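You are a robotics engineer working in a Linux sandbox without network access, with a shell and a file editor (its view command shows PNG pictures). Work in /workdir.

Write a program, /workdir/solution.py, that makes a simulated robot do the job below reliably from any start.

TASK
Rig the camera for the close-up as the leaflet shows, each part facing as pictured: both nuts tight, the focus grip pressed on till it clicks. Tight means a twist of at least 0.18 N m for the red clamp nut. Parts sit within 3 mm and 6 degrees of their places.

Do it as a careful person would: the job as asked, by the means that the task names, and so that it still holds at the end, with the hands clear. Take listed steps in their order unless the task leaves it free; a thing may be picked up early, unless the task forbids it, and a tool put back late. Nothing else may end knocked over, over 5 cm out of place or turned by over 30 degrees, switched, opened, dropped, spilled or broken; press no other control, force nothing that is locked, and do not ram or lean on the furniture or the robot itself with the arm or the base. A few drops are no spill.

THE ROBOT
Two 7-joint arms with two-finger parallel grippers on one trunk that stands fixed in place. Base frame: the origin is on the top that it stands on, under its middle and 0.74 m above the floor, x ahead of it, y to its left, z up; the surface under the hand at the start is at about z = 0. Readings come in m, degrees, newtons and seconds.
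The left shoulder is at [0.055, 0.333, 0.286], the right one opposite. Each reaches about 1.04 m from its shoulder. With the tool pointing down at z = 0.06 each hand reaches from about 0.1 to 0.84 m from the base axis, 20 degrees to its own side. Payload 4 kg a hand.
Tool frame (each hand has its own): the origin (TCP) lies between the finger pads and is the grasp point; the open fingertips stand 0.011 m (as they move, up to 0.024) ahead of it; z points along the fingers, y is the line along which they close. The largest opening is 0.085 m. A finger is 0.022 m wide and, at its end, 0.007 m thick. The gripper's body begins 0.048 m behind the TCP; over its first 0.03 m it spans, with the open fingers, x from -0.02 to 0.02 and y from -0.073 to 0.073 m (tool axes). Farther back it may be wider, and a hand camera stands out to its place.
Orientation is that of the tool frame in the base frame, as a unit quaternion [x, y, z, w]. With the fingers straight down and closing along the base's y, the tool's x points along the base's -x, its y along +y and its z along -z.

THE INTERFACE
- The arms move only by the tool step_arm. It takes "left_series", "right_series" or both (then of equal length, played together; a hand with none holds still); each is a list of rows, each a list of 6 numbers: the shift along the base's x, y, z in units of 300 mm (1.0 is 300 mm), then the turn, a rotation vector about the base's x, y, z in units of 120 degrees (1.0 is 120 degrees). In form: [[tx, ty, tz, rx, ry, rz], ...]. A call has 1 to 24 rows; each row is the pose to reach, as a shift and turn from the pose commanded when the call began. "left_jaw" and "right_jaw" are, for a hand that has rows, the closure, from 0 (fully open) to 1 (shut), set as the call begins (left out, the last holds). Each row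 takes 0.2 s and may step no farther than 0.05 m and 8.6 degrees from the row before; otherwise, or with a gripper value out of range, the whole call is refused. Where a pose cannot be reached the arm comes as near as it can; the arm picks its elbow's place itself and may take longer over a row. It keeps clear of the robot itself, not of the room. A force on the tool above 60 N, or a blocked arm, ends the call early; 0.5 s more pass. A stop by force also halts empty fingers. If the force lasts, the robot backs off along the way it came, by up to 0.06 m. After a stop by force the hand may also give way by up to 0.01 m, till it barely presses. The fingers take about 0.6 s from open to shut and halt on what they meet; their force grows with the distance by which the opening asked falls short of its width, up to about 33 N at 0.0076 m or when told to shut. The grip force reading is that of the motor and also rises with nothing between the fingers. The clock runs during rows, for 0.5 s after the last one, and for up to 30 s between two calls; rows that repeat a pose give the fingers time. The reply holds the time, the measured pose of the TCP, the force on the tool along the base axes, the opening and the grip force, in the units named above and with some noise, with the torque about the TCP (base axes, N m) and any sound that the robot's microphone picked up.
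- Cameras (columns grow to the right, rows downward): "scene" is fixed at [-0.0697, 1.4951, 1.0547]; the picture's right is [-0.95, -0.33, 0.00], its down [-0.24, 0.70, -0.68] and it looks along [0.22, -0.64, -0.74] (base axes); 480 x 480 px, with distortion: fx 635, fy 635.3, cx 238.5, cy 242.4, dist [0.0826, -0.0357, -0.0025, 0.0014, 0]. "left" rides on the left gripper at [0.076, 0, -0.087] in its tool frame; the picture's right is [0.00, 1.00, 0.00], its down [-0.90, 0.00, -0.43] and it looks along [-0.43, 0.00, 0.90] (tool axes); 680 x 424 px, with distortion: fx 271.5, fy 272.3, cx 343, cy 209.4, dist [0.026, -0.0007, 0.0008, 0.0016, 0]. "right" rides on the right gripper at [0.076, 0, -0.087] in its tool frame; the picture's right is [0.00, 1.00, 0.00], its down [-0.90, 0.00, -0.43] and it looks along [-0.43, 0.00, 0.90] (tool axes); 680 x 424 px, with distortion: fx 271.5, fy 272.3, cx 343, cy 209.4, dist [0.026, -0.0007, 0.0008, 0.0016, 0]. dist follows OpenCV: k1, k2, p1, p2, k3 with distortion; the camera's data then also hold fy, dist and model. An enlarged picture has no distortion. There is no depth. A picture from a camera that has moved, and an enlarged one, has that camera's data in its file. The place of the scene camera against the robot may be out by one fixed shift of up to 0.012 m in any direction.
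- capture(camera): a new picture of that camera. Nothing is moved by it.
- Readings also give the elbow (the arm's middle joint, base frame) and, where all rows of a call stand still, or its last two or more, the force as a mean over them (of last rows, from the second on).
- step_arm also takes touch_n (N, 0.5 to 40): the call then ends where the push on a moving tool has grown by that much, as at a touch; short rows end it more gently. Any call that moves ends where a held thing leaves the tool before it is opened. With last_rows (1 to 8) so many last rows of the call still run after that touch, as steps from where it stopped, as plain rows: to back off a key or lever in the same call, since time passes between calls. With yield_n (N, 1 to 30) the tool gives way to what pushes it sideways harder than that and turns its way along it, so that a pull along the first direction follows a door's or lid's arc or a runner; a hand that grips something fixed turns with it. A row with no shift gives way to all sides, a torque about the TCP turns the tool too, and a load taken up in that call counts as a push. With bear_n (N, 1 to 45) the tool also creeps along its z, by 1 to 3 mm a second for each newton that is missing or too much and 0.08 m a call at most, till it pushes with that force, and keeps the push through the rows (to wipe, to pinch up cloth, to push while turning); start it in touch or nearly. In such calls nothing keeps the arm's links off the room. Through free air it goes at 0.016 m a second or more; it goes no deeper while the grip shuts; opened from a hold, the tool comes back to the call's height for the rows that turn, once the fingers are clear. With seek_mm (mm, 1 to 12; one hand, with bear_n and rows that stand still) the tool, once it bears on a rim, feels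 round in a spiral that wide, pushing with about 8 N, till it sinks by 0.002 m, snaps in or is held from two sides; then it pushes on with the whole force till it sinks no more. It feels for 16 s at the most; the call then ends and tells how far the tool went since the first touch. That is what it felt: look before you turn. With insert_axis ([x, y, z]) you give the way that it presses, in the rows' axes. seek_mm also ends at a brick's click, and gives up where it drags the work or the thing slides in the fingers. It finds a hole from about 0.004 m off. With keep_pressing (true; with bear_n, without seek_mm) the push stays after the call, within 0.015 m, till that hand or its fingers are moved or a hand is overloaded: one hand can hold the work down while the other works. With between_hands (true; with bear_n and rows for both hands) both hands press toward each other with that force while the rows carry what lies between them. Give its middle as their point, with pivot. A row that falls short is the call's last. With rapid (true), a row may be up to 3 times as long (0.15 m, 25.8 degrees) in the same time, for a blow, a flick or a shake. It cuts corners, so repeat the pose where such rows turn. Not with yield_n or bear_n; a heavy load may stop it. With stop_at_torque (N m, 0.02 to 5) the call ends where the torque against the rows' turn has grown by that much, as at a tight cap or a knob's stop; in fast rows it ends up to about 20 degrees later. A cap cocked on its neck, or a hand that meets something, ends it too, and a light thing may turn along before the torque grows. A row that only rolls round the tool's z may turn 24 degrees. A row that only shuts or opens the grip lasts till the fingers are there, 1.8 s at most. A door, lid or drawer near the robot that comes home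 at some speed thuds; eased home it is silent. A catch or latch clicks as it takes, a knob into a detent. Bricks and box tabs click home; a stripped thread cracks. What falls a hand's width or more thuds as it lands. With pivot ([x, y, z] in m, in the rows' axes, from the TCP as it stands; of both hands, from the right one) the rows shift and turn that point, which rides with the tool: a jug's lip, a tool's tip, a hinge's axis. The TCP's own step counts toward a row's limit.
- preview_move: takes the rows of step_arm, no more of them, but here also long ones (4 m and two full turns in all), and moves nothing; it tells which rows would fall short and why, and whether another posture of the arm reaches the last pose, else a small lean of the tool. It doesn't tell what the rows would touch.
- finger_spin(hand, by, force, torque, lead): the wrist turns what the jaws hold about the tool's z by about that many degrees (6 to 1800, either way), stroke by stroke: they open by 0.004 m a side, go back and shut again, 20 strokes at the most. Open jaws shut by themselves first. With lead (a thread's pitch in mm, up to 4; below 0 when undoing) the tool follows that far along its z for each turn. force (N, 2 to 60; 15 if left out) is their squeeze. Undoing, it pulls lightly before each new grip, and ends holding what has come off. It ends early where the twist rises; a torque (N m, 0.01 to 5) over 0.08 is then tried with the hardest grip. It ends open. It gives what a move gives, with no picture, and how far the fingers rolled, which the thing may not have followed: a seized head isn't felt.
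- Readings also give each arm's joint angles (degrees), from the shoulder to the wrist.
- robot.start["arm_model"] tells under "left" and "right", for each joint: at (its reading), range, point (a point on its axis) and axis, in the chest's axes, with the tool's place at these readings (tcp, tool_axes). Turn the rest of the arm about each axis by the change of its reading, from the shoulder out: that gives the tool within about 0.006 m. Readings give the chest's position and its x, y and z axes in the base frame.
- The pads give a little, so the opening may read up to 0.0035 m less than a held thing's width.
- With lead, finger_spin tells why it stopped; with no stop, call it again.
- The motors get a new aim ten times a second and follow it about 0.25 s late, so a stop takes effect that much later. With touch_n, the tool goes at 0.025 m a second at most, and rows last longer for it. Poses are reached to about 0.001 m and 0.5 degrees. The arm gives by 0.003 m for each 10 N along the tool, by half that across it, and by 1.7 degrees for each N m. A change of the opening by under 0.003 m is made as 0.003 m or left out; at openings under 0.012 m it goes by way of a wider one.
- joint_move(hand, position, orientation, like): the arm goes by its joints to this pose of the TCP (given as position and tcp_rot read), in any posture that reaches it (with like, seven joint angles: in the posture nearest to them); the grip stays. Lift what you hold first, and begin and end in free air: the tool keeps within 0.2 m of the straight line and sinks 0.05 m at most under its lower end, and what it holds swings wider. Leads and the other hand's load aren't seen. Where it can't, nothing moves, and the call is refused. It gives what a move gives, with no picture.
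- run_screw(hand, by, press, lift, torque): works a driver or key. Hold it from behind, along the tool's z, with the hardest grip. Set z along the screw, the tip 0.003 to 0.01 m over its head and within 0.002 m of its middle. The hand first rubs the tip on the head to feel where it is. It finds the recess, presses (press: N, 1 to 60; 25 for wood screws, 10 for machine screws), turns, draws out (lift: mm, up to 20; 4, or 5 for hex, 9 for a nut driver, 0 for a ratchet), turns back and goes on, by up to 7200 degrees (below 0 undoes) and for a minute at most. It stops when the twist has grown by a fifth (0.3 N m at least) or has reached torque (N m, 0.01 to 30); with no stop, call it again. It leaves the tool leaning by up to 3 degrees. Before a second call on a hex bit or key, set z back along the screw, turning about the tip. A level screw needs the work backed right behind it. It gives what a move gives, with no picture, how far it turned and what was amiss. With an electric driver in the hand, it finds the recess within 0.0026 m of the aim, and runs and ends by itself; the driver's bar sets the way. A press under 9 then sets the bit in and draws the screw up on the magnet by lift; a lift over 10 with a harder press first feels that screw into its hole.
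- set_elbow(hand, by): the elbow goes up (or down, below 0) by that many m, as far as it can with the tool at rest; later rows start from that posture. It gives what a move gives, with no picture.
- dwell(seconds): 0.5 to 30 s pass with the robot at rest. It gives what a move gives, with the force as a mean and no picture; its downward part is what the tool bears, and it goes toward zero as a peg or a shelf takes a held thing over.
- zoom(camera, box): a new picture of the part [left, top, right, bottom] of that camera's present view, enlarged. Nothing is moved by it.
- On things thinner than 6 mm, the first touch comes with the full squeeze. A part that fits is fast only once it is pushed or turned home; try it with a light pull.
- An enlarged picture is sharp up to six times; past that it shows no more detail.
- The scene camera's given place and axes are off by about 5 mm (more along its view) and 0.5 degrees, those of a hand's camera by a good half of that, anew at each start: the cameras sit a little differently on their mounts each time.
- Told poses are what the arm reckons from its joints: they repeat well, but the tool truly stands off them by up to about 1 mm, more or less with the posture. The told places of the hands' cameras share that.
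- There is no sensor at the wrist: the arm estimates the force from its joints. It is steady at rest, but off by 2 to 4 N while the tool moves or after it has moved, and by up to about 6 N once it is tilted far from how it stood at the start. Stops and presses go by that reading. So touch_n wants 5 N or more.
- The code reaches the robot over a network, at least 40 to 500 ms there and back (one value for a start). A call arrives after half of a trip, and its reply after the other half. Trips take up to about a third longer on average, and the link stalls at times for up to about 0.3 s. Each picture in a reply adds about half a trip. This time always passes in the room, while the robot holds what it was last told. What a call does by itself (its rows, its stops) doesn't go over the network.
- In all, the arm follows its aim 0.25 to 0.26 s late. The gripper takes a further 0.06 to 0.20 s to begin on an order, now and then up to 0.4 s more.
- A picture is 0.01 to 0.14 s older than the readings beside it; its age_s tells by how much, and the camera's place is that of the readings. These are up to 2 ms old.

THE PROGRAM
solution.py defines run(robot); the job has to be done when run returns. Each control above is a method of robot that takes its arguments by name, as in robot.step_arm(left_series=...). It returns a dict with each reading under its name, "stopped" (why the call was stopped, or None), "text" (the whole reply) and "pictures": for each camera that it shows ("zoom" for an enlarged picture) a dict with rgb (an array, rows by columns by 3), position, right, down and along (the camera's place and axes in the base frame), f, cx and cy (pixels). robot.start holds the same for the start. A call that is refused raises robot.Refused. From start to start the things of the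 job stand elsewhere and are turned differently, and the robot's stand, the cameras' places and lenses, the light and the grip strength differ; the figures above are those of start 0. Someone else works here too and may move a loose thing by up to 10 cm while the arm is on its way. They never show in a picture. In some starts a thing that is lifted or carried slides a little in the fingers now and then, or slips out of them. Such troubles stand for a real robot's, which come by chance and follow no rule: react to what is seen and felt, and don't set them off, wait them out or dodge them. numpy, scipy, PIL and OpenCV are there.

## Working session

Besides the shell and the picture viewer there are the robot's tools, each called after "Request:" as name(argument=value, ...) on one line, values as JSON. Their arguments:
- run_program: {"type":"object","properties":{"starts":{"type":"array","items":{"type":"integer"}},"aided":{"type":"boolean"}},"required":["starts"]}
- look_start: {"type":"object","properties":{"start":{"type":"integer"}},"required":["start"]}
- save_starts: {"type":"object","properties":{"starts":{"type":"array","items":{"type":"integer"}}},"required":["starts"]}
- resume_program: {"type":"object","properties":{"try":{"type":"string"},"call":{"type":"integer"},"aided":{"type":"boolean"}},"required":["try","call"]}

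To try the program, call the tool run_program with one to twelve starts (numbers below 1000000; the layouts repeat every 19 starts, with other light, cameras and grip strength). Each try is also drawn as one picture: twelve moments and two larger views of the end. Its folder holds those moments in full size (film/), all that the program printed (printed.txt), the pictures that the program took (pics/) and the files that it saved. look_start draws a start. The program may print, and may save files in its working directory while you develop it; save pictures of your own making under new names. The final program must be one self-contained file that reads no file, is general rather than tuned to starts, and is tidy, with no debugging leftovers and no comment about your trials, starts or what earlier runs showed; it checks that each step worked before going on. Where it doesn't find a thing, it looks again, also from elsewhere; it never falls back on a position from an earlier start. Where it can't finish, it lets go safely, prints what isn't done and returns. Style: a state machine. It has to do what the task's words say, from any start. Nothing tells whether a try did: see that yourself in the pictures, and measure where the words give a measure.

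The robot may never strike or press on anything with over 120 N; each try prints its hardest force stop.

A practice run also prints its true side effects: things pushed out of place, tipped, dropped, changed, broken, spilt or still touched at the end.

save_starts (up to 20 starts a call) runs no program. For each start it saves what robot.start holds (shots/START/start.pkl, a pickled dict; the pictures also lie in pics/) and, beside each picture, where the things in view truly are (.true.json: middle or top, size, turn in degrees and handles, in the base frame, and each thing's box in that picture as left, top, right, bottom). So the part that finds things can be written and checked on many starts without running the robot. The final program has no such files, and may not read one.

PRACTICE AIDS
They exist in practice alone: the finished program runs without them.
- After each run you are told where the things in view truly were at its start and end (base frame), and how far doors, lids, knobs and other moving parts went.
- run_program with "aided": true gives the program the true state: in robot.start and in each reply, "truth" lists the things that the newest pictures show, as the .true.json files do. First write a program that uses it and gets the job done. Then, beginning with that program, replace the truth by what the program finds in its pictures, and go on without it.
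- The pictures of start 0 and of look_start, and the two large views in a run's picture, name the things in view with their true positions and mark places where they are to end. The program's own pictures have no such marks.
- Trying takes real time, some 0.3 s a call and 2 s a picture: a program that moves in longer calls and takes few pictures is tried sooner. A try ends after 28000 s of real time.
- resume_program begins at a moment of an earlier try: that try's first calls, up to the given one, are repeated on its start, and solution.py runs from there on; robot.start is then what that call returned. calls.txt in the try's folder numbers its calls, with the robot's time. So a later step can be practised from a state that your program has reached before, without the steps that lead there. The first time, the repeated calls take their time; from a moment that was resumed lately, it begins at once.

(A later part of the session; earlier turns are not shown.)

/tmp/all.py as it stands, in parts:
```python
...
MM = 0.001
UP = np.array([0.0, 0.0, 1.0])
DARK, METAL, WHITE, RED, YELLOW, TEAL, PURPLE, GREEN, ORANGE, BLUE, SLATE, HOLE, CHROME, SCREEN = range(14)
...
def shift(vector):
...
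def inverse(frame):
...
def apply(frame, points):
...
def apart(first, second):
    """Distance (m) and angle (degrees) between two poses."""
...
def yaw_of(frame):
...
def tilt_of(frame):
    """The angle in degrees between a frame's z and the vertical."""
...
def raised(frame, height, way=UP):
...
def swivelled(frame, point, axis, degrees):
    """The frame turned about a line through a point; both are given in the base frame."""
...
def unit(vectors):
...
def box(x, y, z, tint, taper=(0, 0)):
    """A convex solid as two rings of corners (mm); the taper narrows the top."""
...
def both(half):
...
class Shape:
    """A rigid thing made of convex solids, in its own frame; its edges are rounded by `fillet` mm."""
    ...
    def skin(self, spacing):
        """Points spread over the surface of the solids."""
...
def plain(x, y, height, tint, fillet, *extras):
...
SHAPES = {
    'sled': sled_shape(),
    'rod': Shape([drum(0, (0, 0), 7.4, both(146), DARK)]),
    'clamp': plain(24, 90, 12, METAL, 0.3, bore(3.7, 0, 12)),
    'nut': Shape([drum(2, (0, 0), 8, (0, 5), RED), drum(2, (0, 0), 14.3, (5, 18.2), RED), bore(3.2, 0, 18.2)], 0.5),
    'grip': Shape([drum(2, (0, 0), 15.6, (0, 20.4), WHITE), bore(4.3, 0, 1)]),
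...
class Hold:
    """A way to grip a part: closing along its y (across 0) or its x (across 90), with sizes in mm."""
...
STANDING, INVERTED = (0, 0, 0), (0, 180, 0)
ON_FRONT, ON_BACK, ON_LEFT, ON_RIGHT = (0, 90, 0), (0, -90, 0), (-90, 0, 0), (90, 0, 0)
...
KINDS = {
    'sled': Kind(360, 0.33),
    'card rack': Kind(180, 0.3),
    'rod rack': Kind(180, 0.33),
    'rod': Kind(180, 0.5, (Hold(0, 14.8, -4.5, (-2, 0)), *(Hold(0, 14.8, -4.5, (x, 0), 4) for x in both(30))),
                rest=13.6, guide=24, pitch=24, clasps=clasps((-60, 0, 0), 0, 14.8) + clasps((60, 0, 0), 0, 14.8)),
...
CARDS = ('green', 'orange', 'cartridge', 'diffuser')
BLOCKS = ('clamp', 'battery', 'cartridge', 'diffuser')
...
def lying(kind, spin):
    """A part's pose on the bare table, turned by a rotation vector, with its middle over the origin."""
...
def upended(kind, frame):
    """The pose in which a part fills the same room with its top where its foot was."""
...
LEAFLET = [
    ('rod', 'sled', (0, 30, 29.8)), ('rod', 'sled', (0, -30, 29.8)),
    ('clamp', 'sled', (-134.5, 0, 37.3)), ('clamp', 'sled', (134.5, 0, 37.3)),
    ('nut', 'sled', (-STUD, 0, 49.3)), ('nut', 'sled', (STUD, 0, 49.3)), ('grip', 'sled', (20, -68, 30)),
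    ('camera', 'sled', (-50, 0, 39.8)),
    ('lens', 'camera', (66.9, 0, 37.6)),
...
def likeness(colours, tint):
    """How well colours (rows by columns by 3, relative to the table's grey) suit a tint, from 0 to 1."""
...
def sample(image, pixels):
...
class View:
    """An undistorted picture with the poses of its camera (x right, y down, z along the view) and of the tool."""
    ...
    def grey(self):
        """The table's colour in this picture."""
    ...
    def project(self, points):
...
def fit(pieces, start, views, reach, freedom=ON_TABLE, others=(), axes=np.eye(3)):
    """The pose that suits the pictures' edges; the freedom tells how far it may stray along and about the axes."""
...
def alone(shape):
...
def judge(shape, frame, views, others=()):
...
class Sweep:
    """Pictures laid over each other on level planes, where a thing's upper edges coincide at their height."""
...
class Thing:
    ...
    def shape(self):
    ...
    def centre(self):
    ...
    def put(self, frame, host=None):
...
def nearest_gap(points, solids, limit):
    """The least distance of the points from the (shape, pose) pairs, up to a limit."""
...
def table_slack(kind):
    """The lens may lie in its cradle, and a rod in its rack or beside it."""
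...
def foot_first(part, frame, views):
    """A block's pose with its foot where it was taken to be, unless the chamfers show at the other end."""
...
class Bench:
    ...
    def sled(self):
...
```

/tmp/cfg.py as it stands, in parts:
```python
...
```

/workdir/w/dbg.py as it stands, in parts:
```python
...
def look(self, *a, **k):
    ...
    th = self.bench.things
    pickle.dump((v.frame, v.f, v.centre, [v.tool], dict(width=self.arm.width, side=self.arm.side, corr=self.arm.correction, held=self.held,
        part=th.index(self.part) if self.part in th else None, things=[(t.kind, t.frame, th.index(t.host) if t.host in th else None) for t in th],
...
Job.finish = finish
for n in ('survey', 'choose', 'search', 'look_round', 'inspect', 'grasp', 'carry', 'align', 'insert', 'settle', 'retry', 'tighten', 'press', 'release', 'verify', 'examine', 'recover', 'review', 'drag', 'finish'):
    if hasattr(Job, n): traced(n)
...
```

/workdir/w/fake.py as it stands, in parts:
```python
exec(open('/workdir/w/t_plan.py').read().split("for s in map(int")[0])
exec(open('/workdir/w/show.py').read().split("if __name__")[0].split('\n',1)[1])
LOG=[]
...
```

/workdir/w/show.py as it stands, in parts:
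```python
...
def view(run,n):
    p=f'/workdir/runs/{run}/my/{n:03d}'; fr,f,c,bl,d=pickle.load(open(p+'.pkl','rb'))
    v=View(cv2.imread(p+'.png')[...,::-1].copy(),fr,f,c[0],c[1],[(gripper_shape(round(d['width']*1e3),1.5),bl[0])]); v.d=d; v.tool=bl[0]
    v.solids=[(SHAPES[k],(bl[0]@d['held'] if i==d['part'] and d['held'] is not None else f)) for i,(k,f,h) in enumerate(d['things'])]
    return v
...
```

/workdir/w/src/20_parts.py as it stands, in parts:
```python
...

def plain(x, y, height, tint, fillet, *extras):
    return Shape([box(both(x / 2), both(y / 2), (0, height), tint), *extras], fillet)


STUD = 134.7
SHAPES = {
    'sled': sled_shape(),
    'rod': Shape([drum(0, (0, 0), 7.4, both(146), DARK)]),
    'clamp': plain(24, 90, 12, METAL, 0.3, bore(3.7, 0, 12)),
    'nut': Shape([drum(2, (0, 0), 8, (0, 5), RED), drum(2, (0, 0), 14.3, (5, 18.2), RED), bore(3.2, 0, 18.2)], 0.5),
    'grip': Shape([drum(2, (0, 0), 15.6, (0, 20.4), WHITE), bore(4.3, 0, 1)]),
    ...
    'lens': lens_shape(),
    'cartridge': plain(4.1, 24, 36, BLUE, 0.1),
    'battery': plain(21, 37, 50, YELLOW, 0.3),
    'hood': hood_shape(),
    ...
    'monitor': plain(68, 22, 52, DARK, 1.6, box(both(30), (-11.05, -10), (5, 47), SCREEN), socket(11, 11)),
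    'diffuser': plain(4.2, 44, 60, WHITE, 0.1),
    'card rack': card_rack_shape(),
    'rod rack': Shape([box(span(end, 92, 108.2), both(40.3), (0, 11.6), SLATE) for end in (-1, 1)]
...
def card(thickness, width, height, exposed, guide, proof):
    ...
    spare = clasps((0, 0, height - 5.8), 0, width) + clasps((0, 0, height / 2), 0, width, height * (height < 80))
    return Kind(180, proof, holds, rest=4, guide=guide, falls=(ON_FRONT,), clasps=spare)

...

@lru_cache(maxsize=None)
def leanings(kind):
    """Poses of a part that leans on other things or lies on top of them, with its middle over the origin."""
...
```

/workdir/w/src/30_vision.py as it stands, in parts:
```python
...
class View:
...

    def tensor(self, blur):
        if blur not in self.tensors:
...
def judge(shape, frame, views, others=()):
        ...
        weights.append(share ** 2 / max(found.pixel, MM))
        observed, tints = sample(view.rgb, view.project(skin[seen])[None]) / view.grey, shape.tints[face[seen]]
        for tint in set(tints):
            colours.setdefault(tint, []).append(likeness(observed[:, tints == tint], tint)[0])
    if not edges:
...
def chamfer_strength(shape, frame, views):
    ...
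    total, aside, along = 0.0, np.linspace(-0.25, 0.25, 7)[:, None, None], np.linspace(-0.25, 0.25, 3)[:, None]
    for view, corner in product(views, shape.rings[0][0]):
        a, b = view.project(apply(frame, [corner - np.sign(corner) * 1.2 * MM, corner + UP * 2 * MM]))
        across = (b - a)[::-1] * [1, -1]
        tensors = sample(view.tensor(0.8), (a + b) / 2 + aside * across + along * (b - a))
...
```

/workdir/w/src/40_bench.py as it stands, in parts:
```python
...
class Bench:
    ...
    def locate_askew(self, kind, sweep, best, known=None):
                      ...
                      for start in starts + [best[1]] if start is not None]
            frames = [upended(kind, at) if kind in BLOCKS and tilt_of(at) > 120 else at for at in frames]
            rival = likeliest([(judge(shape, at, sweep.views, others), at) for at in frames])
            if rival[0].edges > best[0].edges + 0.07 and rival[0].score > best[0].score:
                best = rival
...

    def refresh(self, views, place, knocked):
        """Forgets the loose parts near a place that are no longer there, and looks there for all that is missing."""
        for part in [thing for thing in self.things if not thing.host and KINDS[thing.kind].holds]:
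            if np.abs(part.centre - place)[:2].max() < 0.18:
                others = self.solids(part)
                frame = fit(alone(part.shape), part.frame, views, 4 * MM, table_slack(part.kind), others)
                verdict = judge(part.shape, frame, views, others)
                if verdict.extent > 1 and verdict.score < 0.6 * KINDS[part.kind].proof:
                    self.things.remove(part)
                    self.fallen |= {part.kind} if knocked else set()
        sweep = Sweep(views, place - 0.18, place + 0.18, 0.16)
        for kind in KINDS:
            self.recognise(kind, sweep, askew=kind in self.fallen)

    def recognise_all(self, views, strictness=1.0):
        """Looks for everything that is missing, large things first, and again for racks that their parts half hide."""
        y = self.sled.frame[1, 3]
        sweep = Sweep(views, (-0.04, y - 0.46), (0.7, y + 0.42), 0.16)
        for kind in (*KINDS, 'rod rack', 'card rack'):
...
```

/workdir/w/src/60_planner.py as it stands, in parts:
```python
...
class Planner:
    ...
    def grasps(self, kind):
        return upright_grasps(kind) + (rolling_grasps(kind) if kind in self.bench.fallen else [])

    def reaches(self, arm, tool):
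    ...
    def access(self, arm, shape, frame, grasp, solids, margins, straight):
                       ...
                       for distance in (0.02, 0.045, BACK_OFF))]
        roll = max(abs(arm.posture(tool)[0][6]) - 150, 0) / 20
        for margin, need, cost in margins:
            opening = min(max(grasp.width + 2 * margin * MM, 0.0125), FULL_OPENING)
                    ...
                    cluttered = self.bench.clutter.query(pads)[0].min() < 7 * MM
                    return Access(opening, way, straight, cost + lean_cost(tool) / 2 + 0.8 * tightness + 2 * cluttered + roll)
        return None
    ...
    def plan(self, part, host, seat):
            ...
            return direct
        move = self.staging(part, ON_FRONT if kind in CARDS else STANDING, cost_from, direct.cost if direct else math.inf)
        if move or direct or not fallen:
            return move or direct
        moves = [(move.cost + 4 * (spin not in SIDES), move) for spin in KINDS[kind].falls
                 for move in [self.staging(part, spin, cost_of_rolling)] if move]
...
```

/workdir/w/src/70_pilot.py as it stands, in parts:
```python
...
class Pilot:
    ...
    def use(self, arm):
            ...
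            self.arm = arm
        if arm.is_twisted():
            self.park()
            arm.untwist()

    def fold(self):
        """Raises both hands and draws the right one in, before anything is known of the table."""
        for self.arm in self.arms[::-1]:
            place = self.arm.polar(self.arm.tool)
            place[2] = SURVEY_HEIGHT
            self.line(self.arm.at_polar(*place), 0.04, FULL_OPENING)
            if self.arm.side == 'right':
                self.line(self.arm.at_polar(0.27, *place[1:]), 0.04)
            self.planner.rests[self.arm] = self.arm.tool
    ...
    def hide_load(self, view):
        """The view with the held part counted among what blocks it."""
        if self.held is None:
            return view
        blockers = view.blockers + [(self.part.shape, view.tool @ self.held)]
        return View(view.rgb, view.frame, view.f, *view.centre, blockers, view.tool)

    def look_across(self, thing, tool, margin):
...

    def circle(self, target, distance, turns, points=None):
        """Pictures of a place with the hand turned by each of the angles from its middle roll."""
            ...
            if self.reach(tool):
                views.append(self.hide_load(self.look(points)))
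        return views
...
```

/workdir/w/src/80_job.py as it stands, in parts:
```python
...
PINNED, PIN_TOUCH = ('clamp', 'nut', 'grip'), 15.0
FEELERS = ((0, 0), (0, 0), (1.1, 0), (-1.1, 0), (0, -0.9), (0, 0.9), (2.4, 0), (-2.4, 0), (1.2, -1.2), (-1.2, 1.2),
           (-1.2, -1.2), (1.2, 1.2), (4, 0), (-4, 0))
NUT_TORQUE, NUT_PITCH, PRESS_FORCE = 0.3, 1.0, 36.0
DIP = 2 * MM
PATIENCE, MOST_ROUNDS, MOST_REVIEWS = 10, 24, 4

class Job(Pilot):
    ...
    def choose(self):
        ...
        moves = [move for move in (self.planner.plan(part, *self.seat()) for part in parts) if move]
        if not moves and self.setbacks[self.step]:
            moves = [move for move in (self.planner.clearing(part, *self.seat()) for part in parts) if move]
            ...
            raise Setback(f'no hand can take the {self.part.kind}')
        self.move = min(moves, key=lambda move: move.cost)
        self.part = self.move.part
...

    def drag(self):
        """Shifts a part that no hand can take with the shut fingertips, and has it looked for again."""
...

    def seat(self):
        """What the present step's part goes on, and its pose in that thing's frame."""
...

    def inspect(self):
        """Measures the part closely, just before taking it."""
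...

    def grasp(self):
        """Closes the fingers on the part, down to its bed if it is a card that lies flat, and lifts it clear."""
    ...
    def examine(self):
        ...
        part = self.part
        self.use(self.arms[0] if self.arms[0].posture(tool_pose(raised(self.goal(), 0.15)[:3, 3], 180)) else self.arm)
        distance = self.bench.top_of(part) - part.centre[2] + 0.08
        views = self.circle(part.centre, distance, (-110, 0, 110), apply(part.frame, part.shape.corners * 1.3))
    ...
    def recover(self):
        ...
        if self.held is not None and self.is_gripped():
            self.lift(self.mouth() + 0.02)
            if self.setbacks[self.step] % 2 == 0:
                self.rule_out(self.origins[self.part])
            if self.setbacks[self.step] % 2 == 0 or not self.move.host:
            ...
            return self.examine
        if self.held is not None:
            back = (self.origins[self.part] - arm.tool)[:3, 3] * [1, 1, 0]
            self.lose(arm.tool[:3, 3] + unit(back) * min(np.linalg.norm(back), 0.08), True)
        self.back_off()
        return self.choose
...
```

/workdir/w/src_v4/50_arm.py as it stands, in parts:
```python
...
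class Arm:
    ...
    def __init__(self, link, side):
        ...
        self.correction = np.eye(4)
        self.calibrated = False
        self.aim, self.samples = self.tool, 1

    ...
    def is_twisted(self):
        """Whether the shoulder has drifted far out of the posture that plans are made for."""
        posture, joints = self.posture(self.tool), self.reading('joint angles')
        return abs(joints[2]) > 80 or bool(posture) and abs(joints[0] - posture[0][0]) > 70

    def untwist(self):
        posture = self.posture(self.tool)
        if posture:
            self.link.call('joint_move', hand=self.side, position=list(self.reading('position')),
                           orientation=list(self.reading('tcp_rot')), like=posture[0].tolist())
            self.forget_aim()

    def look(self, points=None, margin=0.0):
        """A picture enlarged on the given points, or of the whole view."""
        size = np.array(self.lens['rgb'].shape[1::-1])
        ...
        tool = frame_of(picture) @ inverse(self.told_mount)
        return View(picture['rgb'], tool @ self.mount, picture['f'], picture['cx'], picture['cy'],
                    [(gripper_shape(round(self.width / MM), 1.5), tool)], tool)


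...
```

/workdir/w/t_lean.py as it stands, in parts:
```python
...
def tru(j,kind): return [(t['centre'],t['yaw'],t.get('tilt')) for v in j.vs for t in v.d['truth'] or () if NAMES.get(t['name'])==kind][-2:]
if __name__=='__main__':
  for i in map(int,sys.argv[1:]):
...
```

View /workdir/w/a.png

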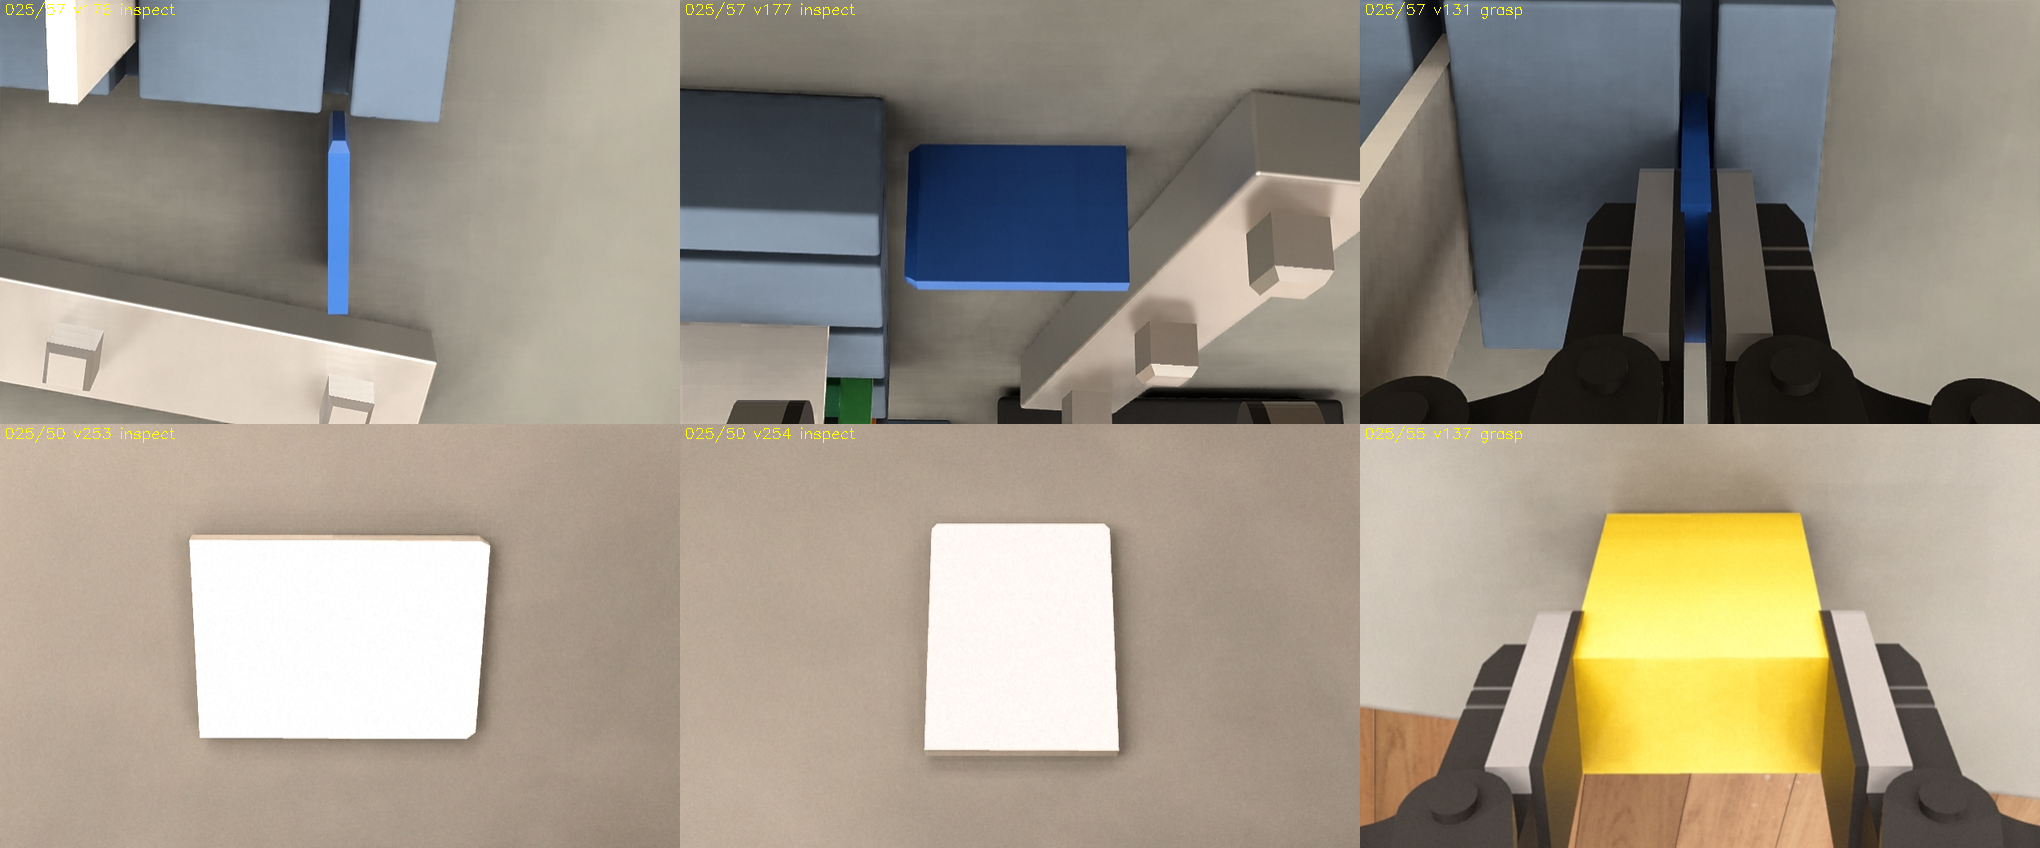

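```bash
cd /workdir; cp -r w/src w/src_v5
cat > /tmp/e.py <<'E'
exec(open('/workdir/w/ed.py').read())
# shapes with chamfered feet
sub(P,"""def plain(x, y, height, tint, fillet, *extras):
    return Shape([box(both(x / 2), both(y / 2), (0, height), tint), *extras], fillet)
""","""def plain(x, y, height, tint, fillet, *extras):
    return Shape([box(both(x / 2), both(y / 2), (0, height), tint), *extras], fillet)


def footed(x, y, height, tint, fillet):
    \"\"\"A block whose foot is chamfered all round.\"\"\"
    dx, dy = min(1.2, x / 4.5), 1.2
    return Shape([box(both(x / 2 - dx), both(y / 2 - dy), (0, 2), tint, (-dx, -dy)),
                  box(both(x / 2), both(y / 2), (2, height), tint)], fillet)
""")
sub(P,"plain(4.1, 24, 36, BLUE, 0.1)","footed(4.1, 24, 36, BLUE, 0.1)")
sub(P,"plain(21, 37, 50, YELLOW, 0.3)","footed(21, 37, 50, YELLOW, 0.3)")
sub(P,"plain(4.2, 44, 60, WHITE, 0.1)","footed(4.2, 44, 60, WHITE, 0.1)")
sub(P,"falls=(ON_FRONT,), clasps=spare)","falls=(ON_FRONT, ON_LEFT), clasps=spare)")
sub(V,"""    for view, corner in product(views, shape.rings[0][0]):
        a, b = view.project(apply(frame, [corner - np.sign(corner) * 1.2 * MM, corner + UP * 2 * MM]))
""","""    for view, corner in product(views, shape.corners[::2]):
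        a, b = view.project(apply(frame, [corner - np.sign(corner) * 1.2 * MM, corner + UP * 2 * MM]))
""")
# colours
sub(V,"""    def tensor(self, blur):""","""    def colours(self, points):
        \"\"\"The points' colours against the table's: as seen, and with the glare taken off where they are burnt out.\"\"\"
        seen = sample(self.rgb, self.project(points)[None])[0].astype(np.float32)
        burnt = seen.max(1, keepdims=True) > 250
        return np.array([seen / self.grey, np.where(burnt, np.maximum(2 * seen - 255, 0) / self.grey.mean(), seen / self.grey)])

    def tensor(self, blur):""")
sub(V,"""        observed, tints = sample(view.rgb, view.project(skin[seen])[None]) / view.grey, shape.tints[face[seen]]
""","""        observed, tints = view.colours(skin[seen]), shape.tints[face[seen]]
""")
sub(V,"likeness(observed[:, tints == tint], tint)[0])","likeness(observed[:, tints == tint], tint).max(0))")
sub(A,"""        self.calibrated = False
""","""        self.calibrated, self.casts = False, []
""")
sub(A,"""        return View(picture['rgb'], tool @ self.mount, picture['f'], picture['cx'], picture['cy'],
                    [(gripper_shape(round(self.width / MM), 1.5), tool)], tool)
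""","""        view = View(picture['rgb'], tool @ self.mount, picture['f'], picture['cx'], picture['cy'],
                    [(gripper_shape(round(self.width / MM), 1.5), tool)], tool)
        self.casts.append(unit(view.grey))
        view.grey = np.median(self.casts, 0) * np.linalg.norm(view.grey)
        return view
""")
sub(A,'''        """A picture enlarged on the given points, or of the whole view."""''','''        """A picture enlarged on the given points, or of the whole view; its colour cast is that of all so far."""''')
sub(T,"""        if self.held is None:
            return view
        blockers = view.blockers + [(self.part.shape, view.tool @ self.held)]
        return View(view.rgb, view.frame, view.f, *view.centre, blockers, view.tool)
""","""        if self.held is not None:
            view.blockers.append((self.part.shape, view.tool @ self.held))
        return view
""")
sub(T,'''"""The view with the held part counted among what blocks it."""''','''"""Counts the held part among what blocks the view."""''')
# wrist flip
sub(A,'''        """Whether the shoulder has drifted far out of the posture that plans are made for."""
        posture, joints = self.posture(self.tool), self.reading('joint angles')
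        return abs(joints[2]) > 80 or bool(posture) and abs(joints[0] - posture[0][0]) > 70

    def untwist(self):
        posture = self.posture(self.tool)
        if posture:
            self.link.call('joint_move', hand=self.side, position=list(self.reading('position')),
                           orientation=list(self.reading('tcp_rot')), like=posture[0].tolist())
            self.forget_aim()
''','''        """Whether the shoulder or the wrist has drifted far out of the posture that plans are made for."""
        posture, joints = self.posture(self.tool), self.reading('joint angles')
        return abs(joints[2]) > 80 or joints[5] < 0 or bool(posture) and abs(joints[0] - posture[0][0]) > 70

    def untwist(self, tool):
        self.link.call('joint_move', hand=self.side, position=tool[:3, 3].tolist(), like=self.posture(tool)[0].tolist(),
                       orientation=Rotation.from_matrix(tool[:3, :3]).as_quat().tolist())
        self.forget_aim()
''')
sub(T,"""        if arm.is_twisted():
            self.park()
            arm.untwist()
""","""        if arm.is_twisted():
            with suppress(Setback):
                self.park()
            if arm.tool[2, 3] < SURVEY_HEIGHT - 0.02:
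                self.line(raised(arm.aim, SURVEY_HEIGHT - arm.tool[2, 3]))
            arm.untwist(self.planner.rests[arm])

    def use_eye(self, place):
        \"\"\"Takes the left arm, whose camera is the better known, if it can look down on the place.\"\"\"
        left = self.arms[0]
        self.use(left if left.posture(tool_pose(place + UP * 0.15, 180)) else self.arm)
""")
sub(J,"""        self.use(self.arms[0] if self.arms[0].posture(tool_pose(raised(self.goal(), 0.15)[:3, 3], 180)) else self.arm)
""","""        self.use_eye(part.centre)
""")
sub(J,"""            self.lift(self.mouth() + 0.02)
            if self.setbacks""","""            self.lift(self.mouth() + 0.02)
            self.use(arm)
            if self.setbacks""")
sub(L,"""        roll = max(abs(arm.posture(tool)[0][6]) - 150, 0) / 20
""","""        joints = arm.posture(tool)[0]
        strain = lean_cost(tool) / 2 + max(abs(joints[6]) - 150, 0) / 20 + max(30 - joints[5], 0) / 10
""")
sub(L,"cost + lean_cost(tool) / 2 + 0.8 * tightness + 2 * cluttered + roll)","cost + strain + 0.8 * tightness + 2 * cluttered)")
# edge grasps
cut(L,"@lru_cache(maxsize=None)\ndef upright_grasps","@lru_cache(maxsize=None)\ndef rolling_grasps",'''def holding(hold, yaw, pitch):
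    """The tool's pose for a hold from above; a leaning hand keeps its fingertips at the hold's height."""
    tip, tool = fingertip(hold.width * MM), tool_pose((0, 0, 0), hold.across + yaw, (0, pitch))
    lowest = apply(tool, [(x, 0, tip) for x in both(0.011)])[:, 2].min()
    contact = apply(tool, (-pitch / 48 * 6 * MM, 0, tip - 7 * MM))
    return shift(np.array([*hold.spot, hold.height]) * MM - (*contact[:2], lowest)) @ tool


@lru_cache(maxsize=None)
def upright_grasps(kind):
    traits = KINDS[kind]
    return [Grasp(holding(hold, yaw, pitch), hold.width * MM, hold.cost, abs(pitch) <= traits.pitch)
            for hold, yaw, pitch in product(traits.holds, range(0, 360, 180 if traits.period else 30), PITCHES)]


@lru_cache(maxsize=None)
def edge_grasps(kind):
    """Grasps by the faces of a card that stands on a long edge, shallow enough for one that is in its rack."""
    (thickness, width, length), grasps = (SHAPES[kind].high - SHAPES[kind].low) / MM, []
    for spin, along, yaw, pitch in product((ON_LEFT, ON_RIGHT), (0, *both(length / 2 - 4)), (0, 180), (*PITCHES, -60)):
        hold = Hold(90, thickness, max(width - 15, 17.5), (0, along))
        tool = inverse(lying(kind, spin)) @ holding(hold, yaw, pitch)
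        grasps.append(Grasp(tool, thickness * MM, 0.5, tilt_of(tool) > 135))
    return grasps


''')
sub(L,"""        return upright_grasps(kind) + (rolling_grasps(kind) if kind in self.bench.fallen else [])
""","""        if kind not in self.bench.fallen:
            return upright_grasps(kind)
        return upright_grasps(kind) + rolling_grasps(kind) + (edge_grasps(kind) if kind in CARDS else [])
""")
sub(L,"""        move = self.staging(part, ON_FRONT if kind in CARDS else STANDING, cost_from, direct.cost if direct else math.inf)
        if move or direct or not fallen:
            return move or direct
""","""        for spin in KINDS[kind].falls if kind in CARDS else (STANDING,):
            direct = self.staging(part, spin, cost_from, direct.cost if direct else math.inf) or direct
        if direct or not fallen:
            return direct
""")
# plausible poses, racks
sub(B,"""            frames = [upended(kind, at) if kind in BLOCKS and tilt_of(at) > 120 else at for at in frames]
""","""            frames = [upended(kind, at) if kind in BLOCKS and tilt_of(at) > 120 else at for at in frames
                      if apply(at, shape.vertices)[:, 2].min() > -3 * MM and self.is_possible(kind, at, others)]
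""")
cut(B,"    def refresh(self","    def recognise_all",'''    def refresh(self, views, place, knocked):
        """Follows or forgets the loose things near a place that have shifted, and looks there for all that is missing."""
        sweep = Sweep(views, place - 0.18, place + 0.18, 0.16)
        for thing in [thing for thing in self.things[1:] if not thing.host and np.abs(thing.centre - place)[:2].max() < 0.18]:
            others, proof = self.solids(thing), KINDS[thing.kind].proof
            frame = fit(alone(thing.shape), thing.frame, views, 4 * MM, table_slack(thing.kind), others)
            verdict = judge(thing.shape, frame, views, others)
            if verdict.extent > 1 and verdict.edges < 0.55:
                rival, frame = self.locate(thing.kind, sweep, thing)
                if rival.score > max(proof, verdict.score + 0.1):
                    thing.put(frame)
                elif verdict.score < 0.6 * proof and KINDS[thing.kind].holds:
                    self.things.remove(thing)
                    self.fallen |= {thing.kind} if knocked else set()
        for kind in KINDS:
            self.recognise(kind, sweep, askew=kind in self.fallen)

''')
# job
sub(J,"""FEELERS = ((0, 0), (0, 0), (1.1, 0), (-1.1, 0), (0, -0.9), (0, 0.9), (2.4, 0), (-2.4, 0), (1.2, -1.2), (-1.2, 1.2),
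           (-1.2, -1.2), (1.2, 1.2), (4, 0), (-4, 0))""","""FEELERS = ((0, 0), (-0.5, 0), (0, -0.8), (-1.2, 0), (1.1, 0), (0, 0.9), (-2.4, 0), (2.4, 0), (1.2, -1.2), (-1.2, 1.2),
           (-1.2, -1.2), (1.2, 1.2), (4, 0), (-4, 0))""")
sub(J,"PATIENCE, MOST_ROUNDS, MOST_REVIEWS = 10, 24, 4","PATIENCE, MOST_ROUNDS, MOST_REVIEWS = 12, 30, 4")
cut(J,"        if not moves and self.setbacks[self.step]:","        self.move = min(moves",'''        if not moves and self.stalls[self.step]:
            moves = [move for move in (self.planner.clearing(part, *self.seat()) for part in parts) if move]
        if not moves:
            self.planner.failed.clear()
            self.stalls[self.step] += 1
            note('!! no hand can take the', self.part.kind, self.part.centre * 1e3, tilt_of(self.part.frame))
            if self.part.host:
                return self.examine
            return self.drag if self.stalls[self.step] % 3 == 0 else self.scrutinize
''')
cut(J,"    def drag(self):","    def seat(self):",'''    def scrutinize(self):
        """Looks closely all round a part that no hand seems able to take."""
        part, side = self.part, 25 * (-1) ** self.stalls[self.step]
        self.use_eye(part.centre)
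        self.measure(self.circle(part.centre, 0.11, (side - 105, side, side + 105), apply(part.frame, part.shape.corners), 0.03))
        return self.choose

    def drag(self):
        """Shifts a part that no hand can take with the shut fingertips, and has it looked for again."""
        stroke = self.planner.stroke(self.part, (self.stalls[self.step] // 3 - 1) % 3)
        if stroke is None:
            raise Setback(f'no finger can get at the {self.part.kind}')
        arm, start, length = stroke
        self.use(arm)
        self.travel(raised(start, 0.04), 0.0)
        touched = arm.play(between(arm.aim, start, 0.002), touch_n=TOUCH)
        note('drag', arm.side, start[:3, 3] * 1e3, length * 1e3, 180 - tilt_of(start), touched, (arm.tool - start)[:3, 3] * 1e3, arm.reading('wrist_force'))
        push = {'bear_n': TOUCH} if touched else {'touch_n': 2 * TOUCH}
        arm.play(between(arm.aim, shift(length) @ arm.aim, 0.003), **push)
        note('dragged', (arm.tool - start)[:3, 3] * 1e3, arm.reading('wrist_force'))
        arm.forget_aim()
        self.line(raised(arm.aim, 0.06), 0.015)
        self.lose(self.part.centre + length, True)
        return self.choose

''')
cut(J,"    def inspect(self):","    def grasp(self):",'''    def measure(self, views):
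        """Takes the part's pose from close pictures; the last of them has to show it."""
        part, before = self.part, self.part.frame
        sweep = Sweep(views, part.centre - 0.04, part.centre + 0.04, 0.16)
        verdict, frame = self.bench.locate(part.kind, sweep, part)
        if part.host or part.kind in self.bench.fallen or verdict.edges < 0.6:
            verdict, frame = self.bench.locate_askew(part.kind, sweep, (verdict, frame), part)
            frame = foot_first(part, frame, views) if part.kind in BLOCKS else frame
        latest = judge(part.shape, frame, views[-1:], self.obstacles(part))
        note('inspect', verdict, latest, apart(frame, part.frame), frame[:3, 3] * 1e3, tilt_of(frame))
        by_shape = KINDS[part.kind].period and min(verdict.edges, latest.edges) > 0.72 and latest.extent > 0.3
        if not by_shape and (verdict.score < 0.36 or verdict.colours < 0.3 or latest.score < 0.3):
            self.bench.rejected.append((part.kind, before))
            self.lose(part.centre, part.host is not None)
            raise Setback(f'the {part.kind} is not where it was')
        if not KINDS[part.kind].period and frame[2, 2] * before[2, 2] > 0.99:
            frame = swivelled(frame, frame[:3, 3], UP, yaw_of(before) - yaw_of(frame))
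        if tilt_of(frame) > 15:
            self.bench.fallen.add(part.kind)
        part.put(frame, part.host)

    def inspect(self):
        """Measures the part closely, just before taking it."""
        move, part, before = self.move, self.part, self.part.frame
        hover = raised(before @ move.grasp.tool, BACK_OFF, move.entry.way)
        if not self.way_to(hover, move.entry.opening):
            raise self.rule_out(before, f'there is no free way to the {part.kind}')
        one_side_tells = not (KINDS[part.kind].period or part.host or part.kind in self.bench.fallen)
        views = [] if one_side_tells else self.look_across(part, hover, 0.02)
        self.travel(hover, move.entry.opening)
        self.measure(views + [self.look_at(part, 0.02)])
        distance, angle = apart(before, part.frame)
        move.entry = self.planner.entry(self.arm, part, part.frame, move.grasp)
        return self.grasp if move.entry and distance < 0.015 and angle < 20 else self.choose

''')
sub(T,"def circle(self, target, distance, turns, points=None):","def circle(self, target, distance, turns, points=None, margin=0.012):")
sub(T,"self.hide_load(self.look(points))","self.hide_load(self.look(points, margin))")
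sub('/workdir/w/dbg.py',"'review', 'drag',","'review', 'drag', 'scrutinize',")
sub('/workdir/w/dbg.py',"dict(width=self.arm.width,","dict(grey=v.grey, width=self.arm.width,")
sub('/workdir/w/show.py',"v.d=d; v.tool=bl[0]","v.d=d; v.tool=bl[0]\n    if 'grey' in d: v.grey=d['grey']")
E
python3 /tmp/e.py; w/build.sh w/dbg.py /tmp/cfg.py; grep -n "hide_load" w/src/*.py; python3 -c "
exec(open('/workdir/w/fake.py').read())
print(SHAPES['cartridge'].corners*1e3)"
```

```text
w/src/70_pilot.py:131:    def hide_load(self, view):
w/src/70_pilot.py:161:                views.append(self.hide_load(self.look(points, margin)))
w/src/80_job.py:255:        if move.host and not self.measure_sled([self.hide_load(self.look(apply(move.goal, SURROUNDS * 1.8)))], 5 * MM):
w/src/80_job.py:277:            view = self.hide_load(view)
w/src/80_job.py:321:        return self.retry if on_bar and self.is_tipped(move.host, self.hide_load(view)) else self.release
[[ -2.05 -12.     0.  ]
 [ -2.05 -12.    36.  ]
 [  2.05 -12.     0.  ]
 [  2.05 -12.    36.  ]
 [ -2.05  12.     0.  ]
 [ -2.05  12.    36.  ]
 [  2.05  12.     0.  ]
 [  2.05  12.    36.  ]]Traceback (most recent call last):
  File "/tmp/e.py", line 247, in <module>
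    sub('/workdir/w/dbg.py',"'review', 'drag',","'review', 'drag', 'scrutinize',")
    ~~~^^^^^^^^^^^^^^^^^^^^^^^^^^^^^^^^^^^^^^^^^^^^^^^^^^^^^^^^^^^^^^^^^^^^^^^^^^^
  File "<string>", line 2, in sub
FileNotFoundError: [Errno 2] No such file or directory: '/workdir/w/src//workdir/w/dbg.py'
```

```bash
cd /workdir; python3 - <<'E'
def sub(f,a,b):
    s=open(f).read(); assert s.count(a)==1,(f,a); open(f,'w').write(s.replace(a,b))
sub('/workdir/w/dbg.py',"'review', 'drag',","'review', 'drag', 'scrutinize',")
sub('/workdir/w/dbg.py',"dict(width=self.arm.width,","dict(grey=v.grey, width=self.arm.width,")
sub('/workdir/w/show.py',"v.d=d; v.tool=bl[0]","v.d=d; v.tool=bl[0]\n    if 'grey' in d: v.grey=d['grey']")
E
w/build.sh w/dbg.py /tmp/cfg.py; w/n.sh 025_start56 700 1100 'appraise|sled|load|host|settle|gripped|in hand|chamf' | grep -A14 'DROP of the diff'; w/n.sh 025_start51 800 1100 'appraise|sled|load|host|settle|gripped|in hand|chamf' | grep -A12 'of the diff\|diffuser has left' | head -20;  w/n.sh 025_start59 340 410 'appraise|sled|load|host|settle|gripped|in hand|chamf'; cat w/t_fall.py
```

```text
c870 v289 !! carry: TEST DROP of the diffuser
c876 v292 looked round [] [('diffuser', array([442.5, 329.8, 24.8]), 94.36301572852892)]
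c876 v292 !! choose: no hand can take the diffuser
c883 v295 looked round [] [('diffuser', array([442.2, 329.8, 24.5]), 94.69101655553413)]
c885 v295 drag left [442.2 329.8 69.9] [-40 0 0] 0.0000 None [1 -0.3 2.1] [0.7, -0.6, 7.9]
c886 v295 dragged None [-39.9 0.3 -0.1] [1.6, -1.0, 2.3]
c893 v298 looked round [] [('diffuser', array([439.1, 329.7, 24.7]), 95.33025077931407)]
c893 v298 !! choose: no hand can take the diffuser
c900 v301 looked round [] [('diffuser', array([439.1, 329.6, 24.4]), 93.82583495191565)]
c902 v301 drag left [439.1 329.6 69.8] [-15 0 0] 0.0000 None [0.3 -0.4 1.6] [1.1, -0.8, 8.5]
c903 v301 dragged None [-15.1 -0.3 0.9] [2.8, 0.6, 3.6]
c911 v304 looked round [] [('diffuser', array([438.7, 329.7, 24.7]), 94.21013806355379)]
c911 v304 !! choose: no hand can take the diffuser
c918 v307 looked round [] [('diffuser', array([438.8, 330 , 25.4]), 83.17237740442307)]
c920 v307 drag left [438.8 330 71.5] [15 0 0] 0.0000 None [0 0.2 0.4] [2.0, -0.4, 3.0]
c821 v279 !! carry: TEST DROP of the diffuser
c828 v282 looked round [] [('diffuser', array([450.9, 51.5, 5.5]), 89.36253471407987)]
c828 v282 !! choose: no hand can take the diffuser
c835 v285 looked round [] [('diffuser', array([450.7, 51.6, 5.1]), 86.00411270628388)]
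c840 v285 drag right [458.4 41.4 32.4] [0 -15 0] 18.000 None [0.5 0 -0.5] [0.3, 2.7, 2.2]
c841 v285 dragged None [0 -14.7 -0.3] [0.3, 3.3, -0.6]
c848 v288 looked round [] [('diffuser', array([451.1, 52 , 2.1]), 89.99933836176201)]
c848 v288 !! choose: no hand can take the diffuser
c855 v291 looked round [] [('diffuser', array([450.9, 52.1, 2.1]), 89.99926570381068)]
c859 v291 drag right [458.6 41.9 28.1] [0 -15 0] 18.000 None [0.5 -0.2 3.3] [-0.8, 0.0, 7.7]
c860 v291 dragged None [0.3 -12.5 3.2] [-0.1, 4.3, 8.2]
c867 v294 looked round [] [('diffuser', array([450.9, 43.9, 2.1]), 89.99911728687341)]
c867 v294 !! choose: no hand can take the diffuser
c346 v109 !! carry: TEST DROP of the cartridge
c352 v112 looked round [] [('cartridge', array([512.7, 241 , 16.4]), 92.32671430208289)]
c359 v115 !! choose: no hand can take the cartridge
c366 v118 looked round [] [('cartridge', array([513.3, 240.2, 15.5]), 90.33673696756023)]
c368 v118 drag left [513.3 240.2 50.4] [40 0 0] 0.0000 None [0.2 0.6 1.4] [0.5, -0.6, -0.1]
c369 v118 dragged None [40.1 0.1 0.2] [-0.7, -1.0, -0.5]
c376 v121 looked round [] [('cartridge', array([526.3, 240.2, 14.2]), 110.24992211651269)]
c383 v124 !! choose: no hand can take the cartridge
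c390 v127 looked round [] [('cartridge', array([525.7, 240.2, 14.7]), 110.01603337346326)]
c393 v127 drag left [525.7 240.2 52.6] [13 -7.5 0] 0.0000 None [0 0 0.2] [-0.5, 0.0, 0.5]
c394 v127 dragged None [13.3 -7.9 -0.7] [-0.1, 1.0, 0.8]
c401 v130 looked round [] [('cartridge', array([526.1, 240.3, 14.5]), 109.92277758281939)]
c408 v133 !! choose: no hand can take the cartridge
exec(open('/workdir/w/t_plan.py').read().split("for s in map(int")[0])
rng=np.random.default_rng(int(sys.argv[1])); s=int(sys.argv[1]); only=sys.argv[2:]
b=bench(s); link=Link(Rob(s)); arms=[Arm(link,'left'),Arm(link,'right')]
for a in arms: setpose(a,park(a,b.sled.frame[1,3]))
P=Planner(b,arms); done=set()
for kind,hk,at in LEAFLET:
    if not [t for t in b.all_of(kind) if t.host is None]: continue
    part=[t for t in b.all_of(kind) if t.host is None][0]; host=b.all_of(hk)[0]; seat=shift(np.array(at)*MM)
    if kind not in done and (not only or kind in only):
        done.add(kind); b.fallen={kind}; out=[]; t0=time.time()
        for spin in (STANDING,)*(kind in('rod','lens'))+KINDS[kind].falls:
            for _ in range(500):
                fr=pose(rng.uniform(.1,.42),b.sled.centre[1]+rng.uniform(-.3,.3),0,rng.uniform(0,360))@lying(kind,spin)
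                if nearest_gap(apply(fr,coarse_skin(part.shape)),b.solids(part),.008)>=.008: break
            part.put(fr); seq=[]
            for rep in range(5):
                m=P.plan(part,host,seat)
                if not m: seq.append('NONE'); break
                seq.append(f"{m.arm.side[0]}{180-tilt_of(part.frame@m.grasp.tool):.0f}/{180-tilt_of(m.goal@m.grasp.tool):.0f}")
                if m.host: break
                part.put(m.goal)
            out.append(f"{spin}: {' '.join(seq)}".replace(', ',','))
        print(kind,f'{time.time()-t0:.0f}s',' | '.join(out),flush=True)
    part.put(host.frame@seat,host)
```

```bash
cd /workdir; cat > /tmp/t.py <<'E'
exec(open('/workdir/w/fake.py').read())
def show(j,part):
    t=time.time(); keep=part.frame; seq=[]
    for rep in range(4):
        m=j.planner.plan(part,*j.seat())
        if not m: seq.append('NONE'); break
        seq.append(f"{m.arm.side[0]}{180-tilt_of(part.frame@m.grasp.tool):.0f}/{180-tilt_of(m.goal@m.grasp.tool):.0f} w{m.grasp.width*1e3:.0f} c{m.cost:.1f}")
        if m.host: break
        part.put(m.goal)
    part.put(keep); print('   ',' > '.join(seq),f'{time.time()-t:.0f}s',flush=True)
if __name__=='__main__':
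  for run,n,kind in (('025_start56',293,'diffuser'),('025_start59',113,'cartridge'),('025_start59',119,'cartridge'),('025_start57',176,'cartridge'),('025_start51',283,'diffuser')):
    j=job(run,n) ; 
    if not j.bench.all_of(kind):
        j=job(run,n); j.bench.refresh(views(run,n-3+(3 if n==113 and 0 else 0),n-2,n-1),j.v.tool[:3,3]*[1,1,0],True)
    if not j.bench.all_of(kind): print(run,'none'); continue
    part=j.part=j.bench.all_of(kind)[0]; j.step=[s[0] for s in LEAFLET].index(kind)
    print(run,n,part.centre*1e3,tilt_of(part.frame),part.frame[:3,2]); show(j,part)
    if kind=='cartridge': part.put(upended(kind,part.frame)); show(j,part)
    if run.endswith('51'):
        part.put(raised(part.frame,6.3*MM-part.centre[2])); show(j,part)
E
cp /tmp/t.py w/t_case.py; python3 /tmp/t.py
```

```text
025_start56 293 [443.364 329.775  24.82 ] 92.2606032490442 [-0.999  0.001 -0.039]
    l2/0 w4 c8.1 > l54/36 w4 c4.7 6s
025_start59 113 [512.738 241.039  16.427] 92.32671430208289 [ 0.999  0.003 -0.041]
    NONE 3s
    NONE 3s
025_start59 119 [515.16  240.749  15.641] 87.13812093035752 [-0.998  0.037  0.05 ]
    NONE 3s
    NONE 3s
025_start57 176 [417.231 345.126  11.971] 89.96137662291173 [1.    0.016 0.001]
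    l45/45 w36 c15.3 > l60/30 w24 c4.5 7s
    l45/45 w36 c15.3 > l60/30 w24 c4.5 6s
025_start51 283 [450.804  51.992   5.835] 93.21847791061923 [ 0.213 -0.975 -0.056]
    NONE 3s
    NONE 3s
```

```bash
cd /workdir; cat > /tmp/t.py <<'E'
exec(open('/workdir/w/t_case.py').read().split("if __name__")[0])
def why(j,part,grasps):
    S=[(t.kind,t.shape,t.frame) for t in j.bench.things if t is not part]+[('stand',*s) for s in j.bench.stands]
    for g in grasps:
        tool=part.frame@g.tool
        if lean_cost(tool)>1.0: continue
        pads,rest=(apply(tool,p) for p in hand_skin(round(max(g.width*1e3+5,12.5)),.0035))
        hits=[(k,round(nearest_gap(pads,[(s,f)],.01)*1e3,1),round(nearest_gap(rest,[(s,f)],.01)*1e3,1)) for k,s,f in S]
        print(tool[:3,3]*1e3,f'lean {180-tilt_of(tool):.0f} x{tool[:2,0].round(1)} w{g.width*1e3:.0f} low {pads[:,2].min()*1e3:.1f}',[j.planner.reaches(a,tool) for a in j.arms],[h for h in hits if min(h[1],h[2]-2)<1])
j=job('025_start59',113); part=j.bench.all_of('cartridge')[0]
print(j.bench.sled.centre,[f[:3,3] for _,f in j.bench.stands],[(t.kind,t.centre*1e3) for t in j.bench.things if t.kind in CARDS+('card rack',)])
why(j,part,edge_grasps('cartridge')[::2])
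j=job('025_start51',283); part=j.bench.all_of('diffuser')[0]; part.put(raised(part.frame,6.3*MM-part.centre[2]))
why(j,part,rolling_grasps('diffuser'))
E
cp /tmp/t.py w/t_why.py; python3 /tmp/t.py; python3 w/show.py 025_start59 110 111 025_start51 283 284
```

```text
[0.351 0.56  0.032] [array([0.516, 0.559, 0.   ]), array([ 0.517, -0.121,  0.   ])] [('card rack', array([484.511, 299.078,   9.859])), ('green', array([484.519, 319.756,  46.502])), ('orange', array([484.25 , 359.346,  46.496])), ('diffuser', array([484.086, 279.535,  34.003])), ('cartridge', array([512.738, 241.039,  16.427]))]
[513.981 239.541  46.889] lean 4 x[-1. -0.] w4 low 20.7 [True, True] []
[511.773 239.448  48.718] lean 10 x[-1.  0.] w4 low 21.5 [True, True] []
[509.488 239.412  49.381] lean 22 x[-0.9  0. ] w4 low 21.4 [False, True] []
[511.773 239.448  48.718] lean 10 x[ 1. -0.] w4 low 21.5 [True, True] []
[509.488 239.412  49.381] lean 22 x[ 0.9 -0. ] w4 low 21.4 [False, True] [('diffuser', 10.0, np.float64(0.8))]
[499.992 239.495  47.457] lean 4 x[-1. -0.] w4 low 21.3 [True, True] []
[497.785 239.402  49.286] lean 10 x[-1.  0.] w4 low 22.1 [True, True] []
[495.5   239.366  49.95 ] lean 22 x[-0.9  0. ] w4 low 21.9 [False, True] []
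[497.785 239.402  49.286] lean 10 x[ 1. -0.] w4 low 22.1 [True, True] []
[495.5   239.366  49.95 ] lean 22 x[ 0.9 -0. ] w4 low 21.9 [False, True] [('diffuser', 10.0, np.float64(0.7))]
[527.969 239.586  46.32 ] lean 4 x[-1. -0.] w4 low 20.2 [True, False] []
[525.762 239.493  48.15 ] lean 10 x[-1.  0.] w4 low 20.9 [True, True] []
[523.477 239.458  48.813] lean 22 x[-0.9  0. ] w4 low 20.8 [False, True] []
[525.762 239.493  48.15 ] lean 10 x[ 1. -0.] w4 low 20.9 [True, True] []
[523.477 239.458  48.813] lean 22 x[ 0.9 -0. ] w4 low 20.8 [False, True] [('diffuser', 10.0, np.float64(0.9))]Traceback (most recent call last):
  File "/tmp/t.py", line 13, in <module>
    j=job('025_start51',283); part=j.bench.all_of('diffuser')[0]; part.put(raised(part.frame,6.3*MM-part.centre[2]))
                                   ~~~~~~~~~~~~~~~~~~~~~~~~~~^^^
IndexError: list index out of range
```

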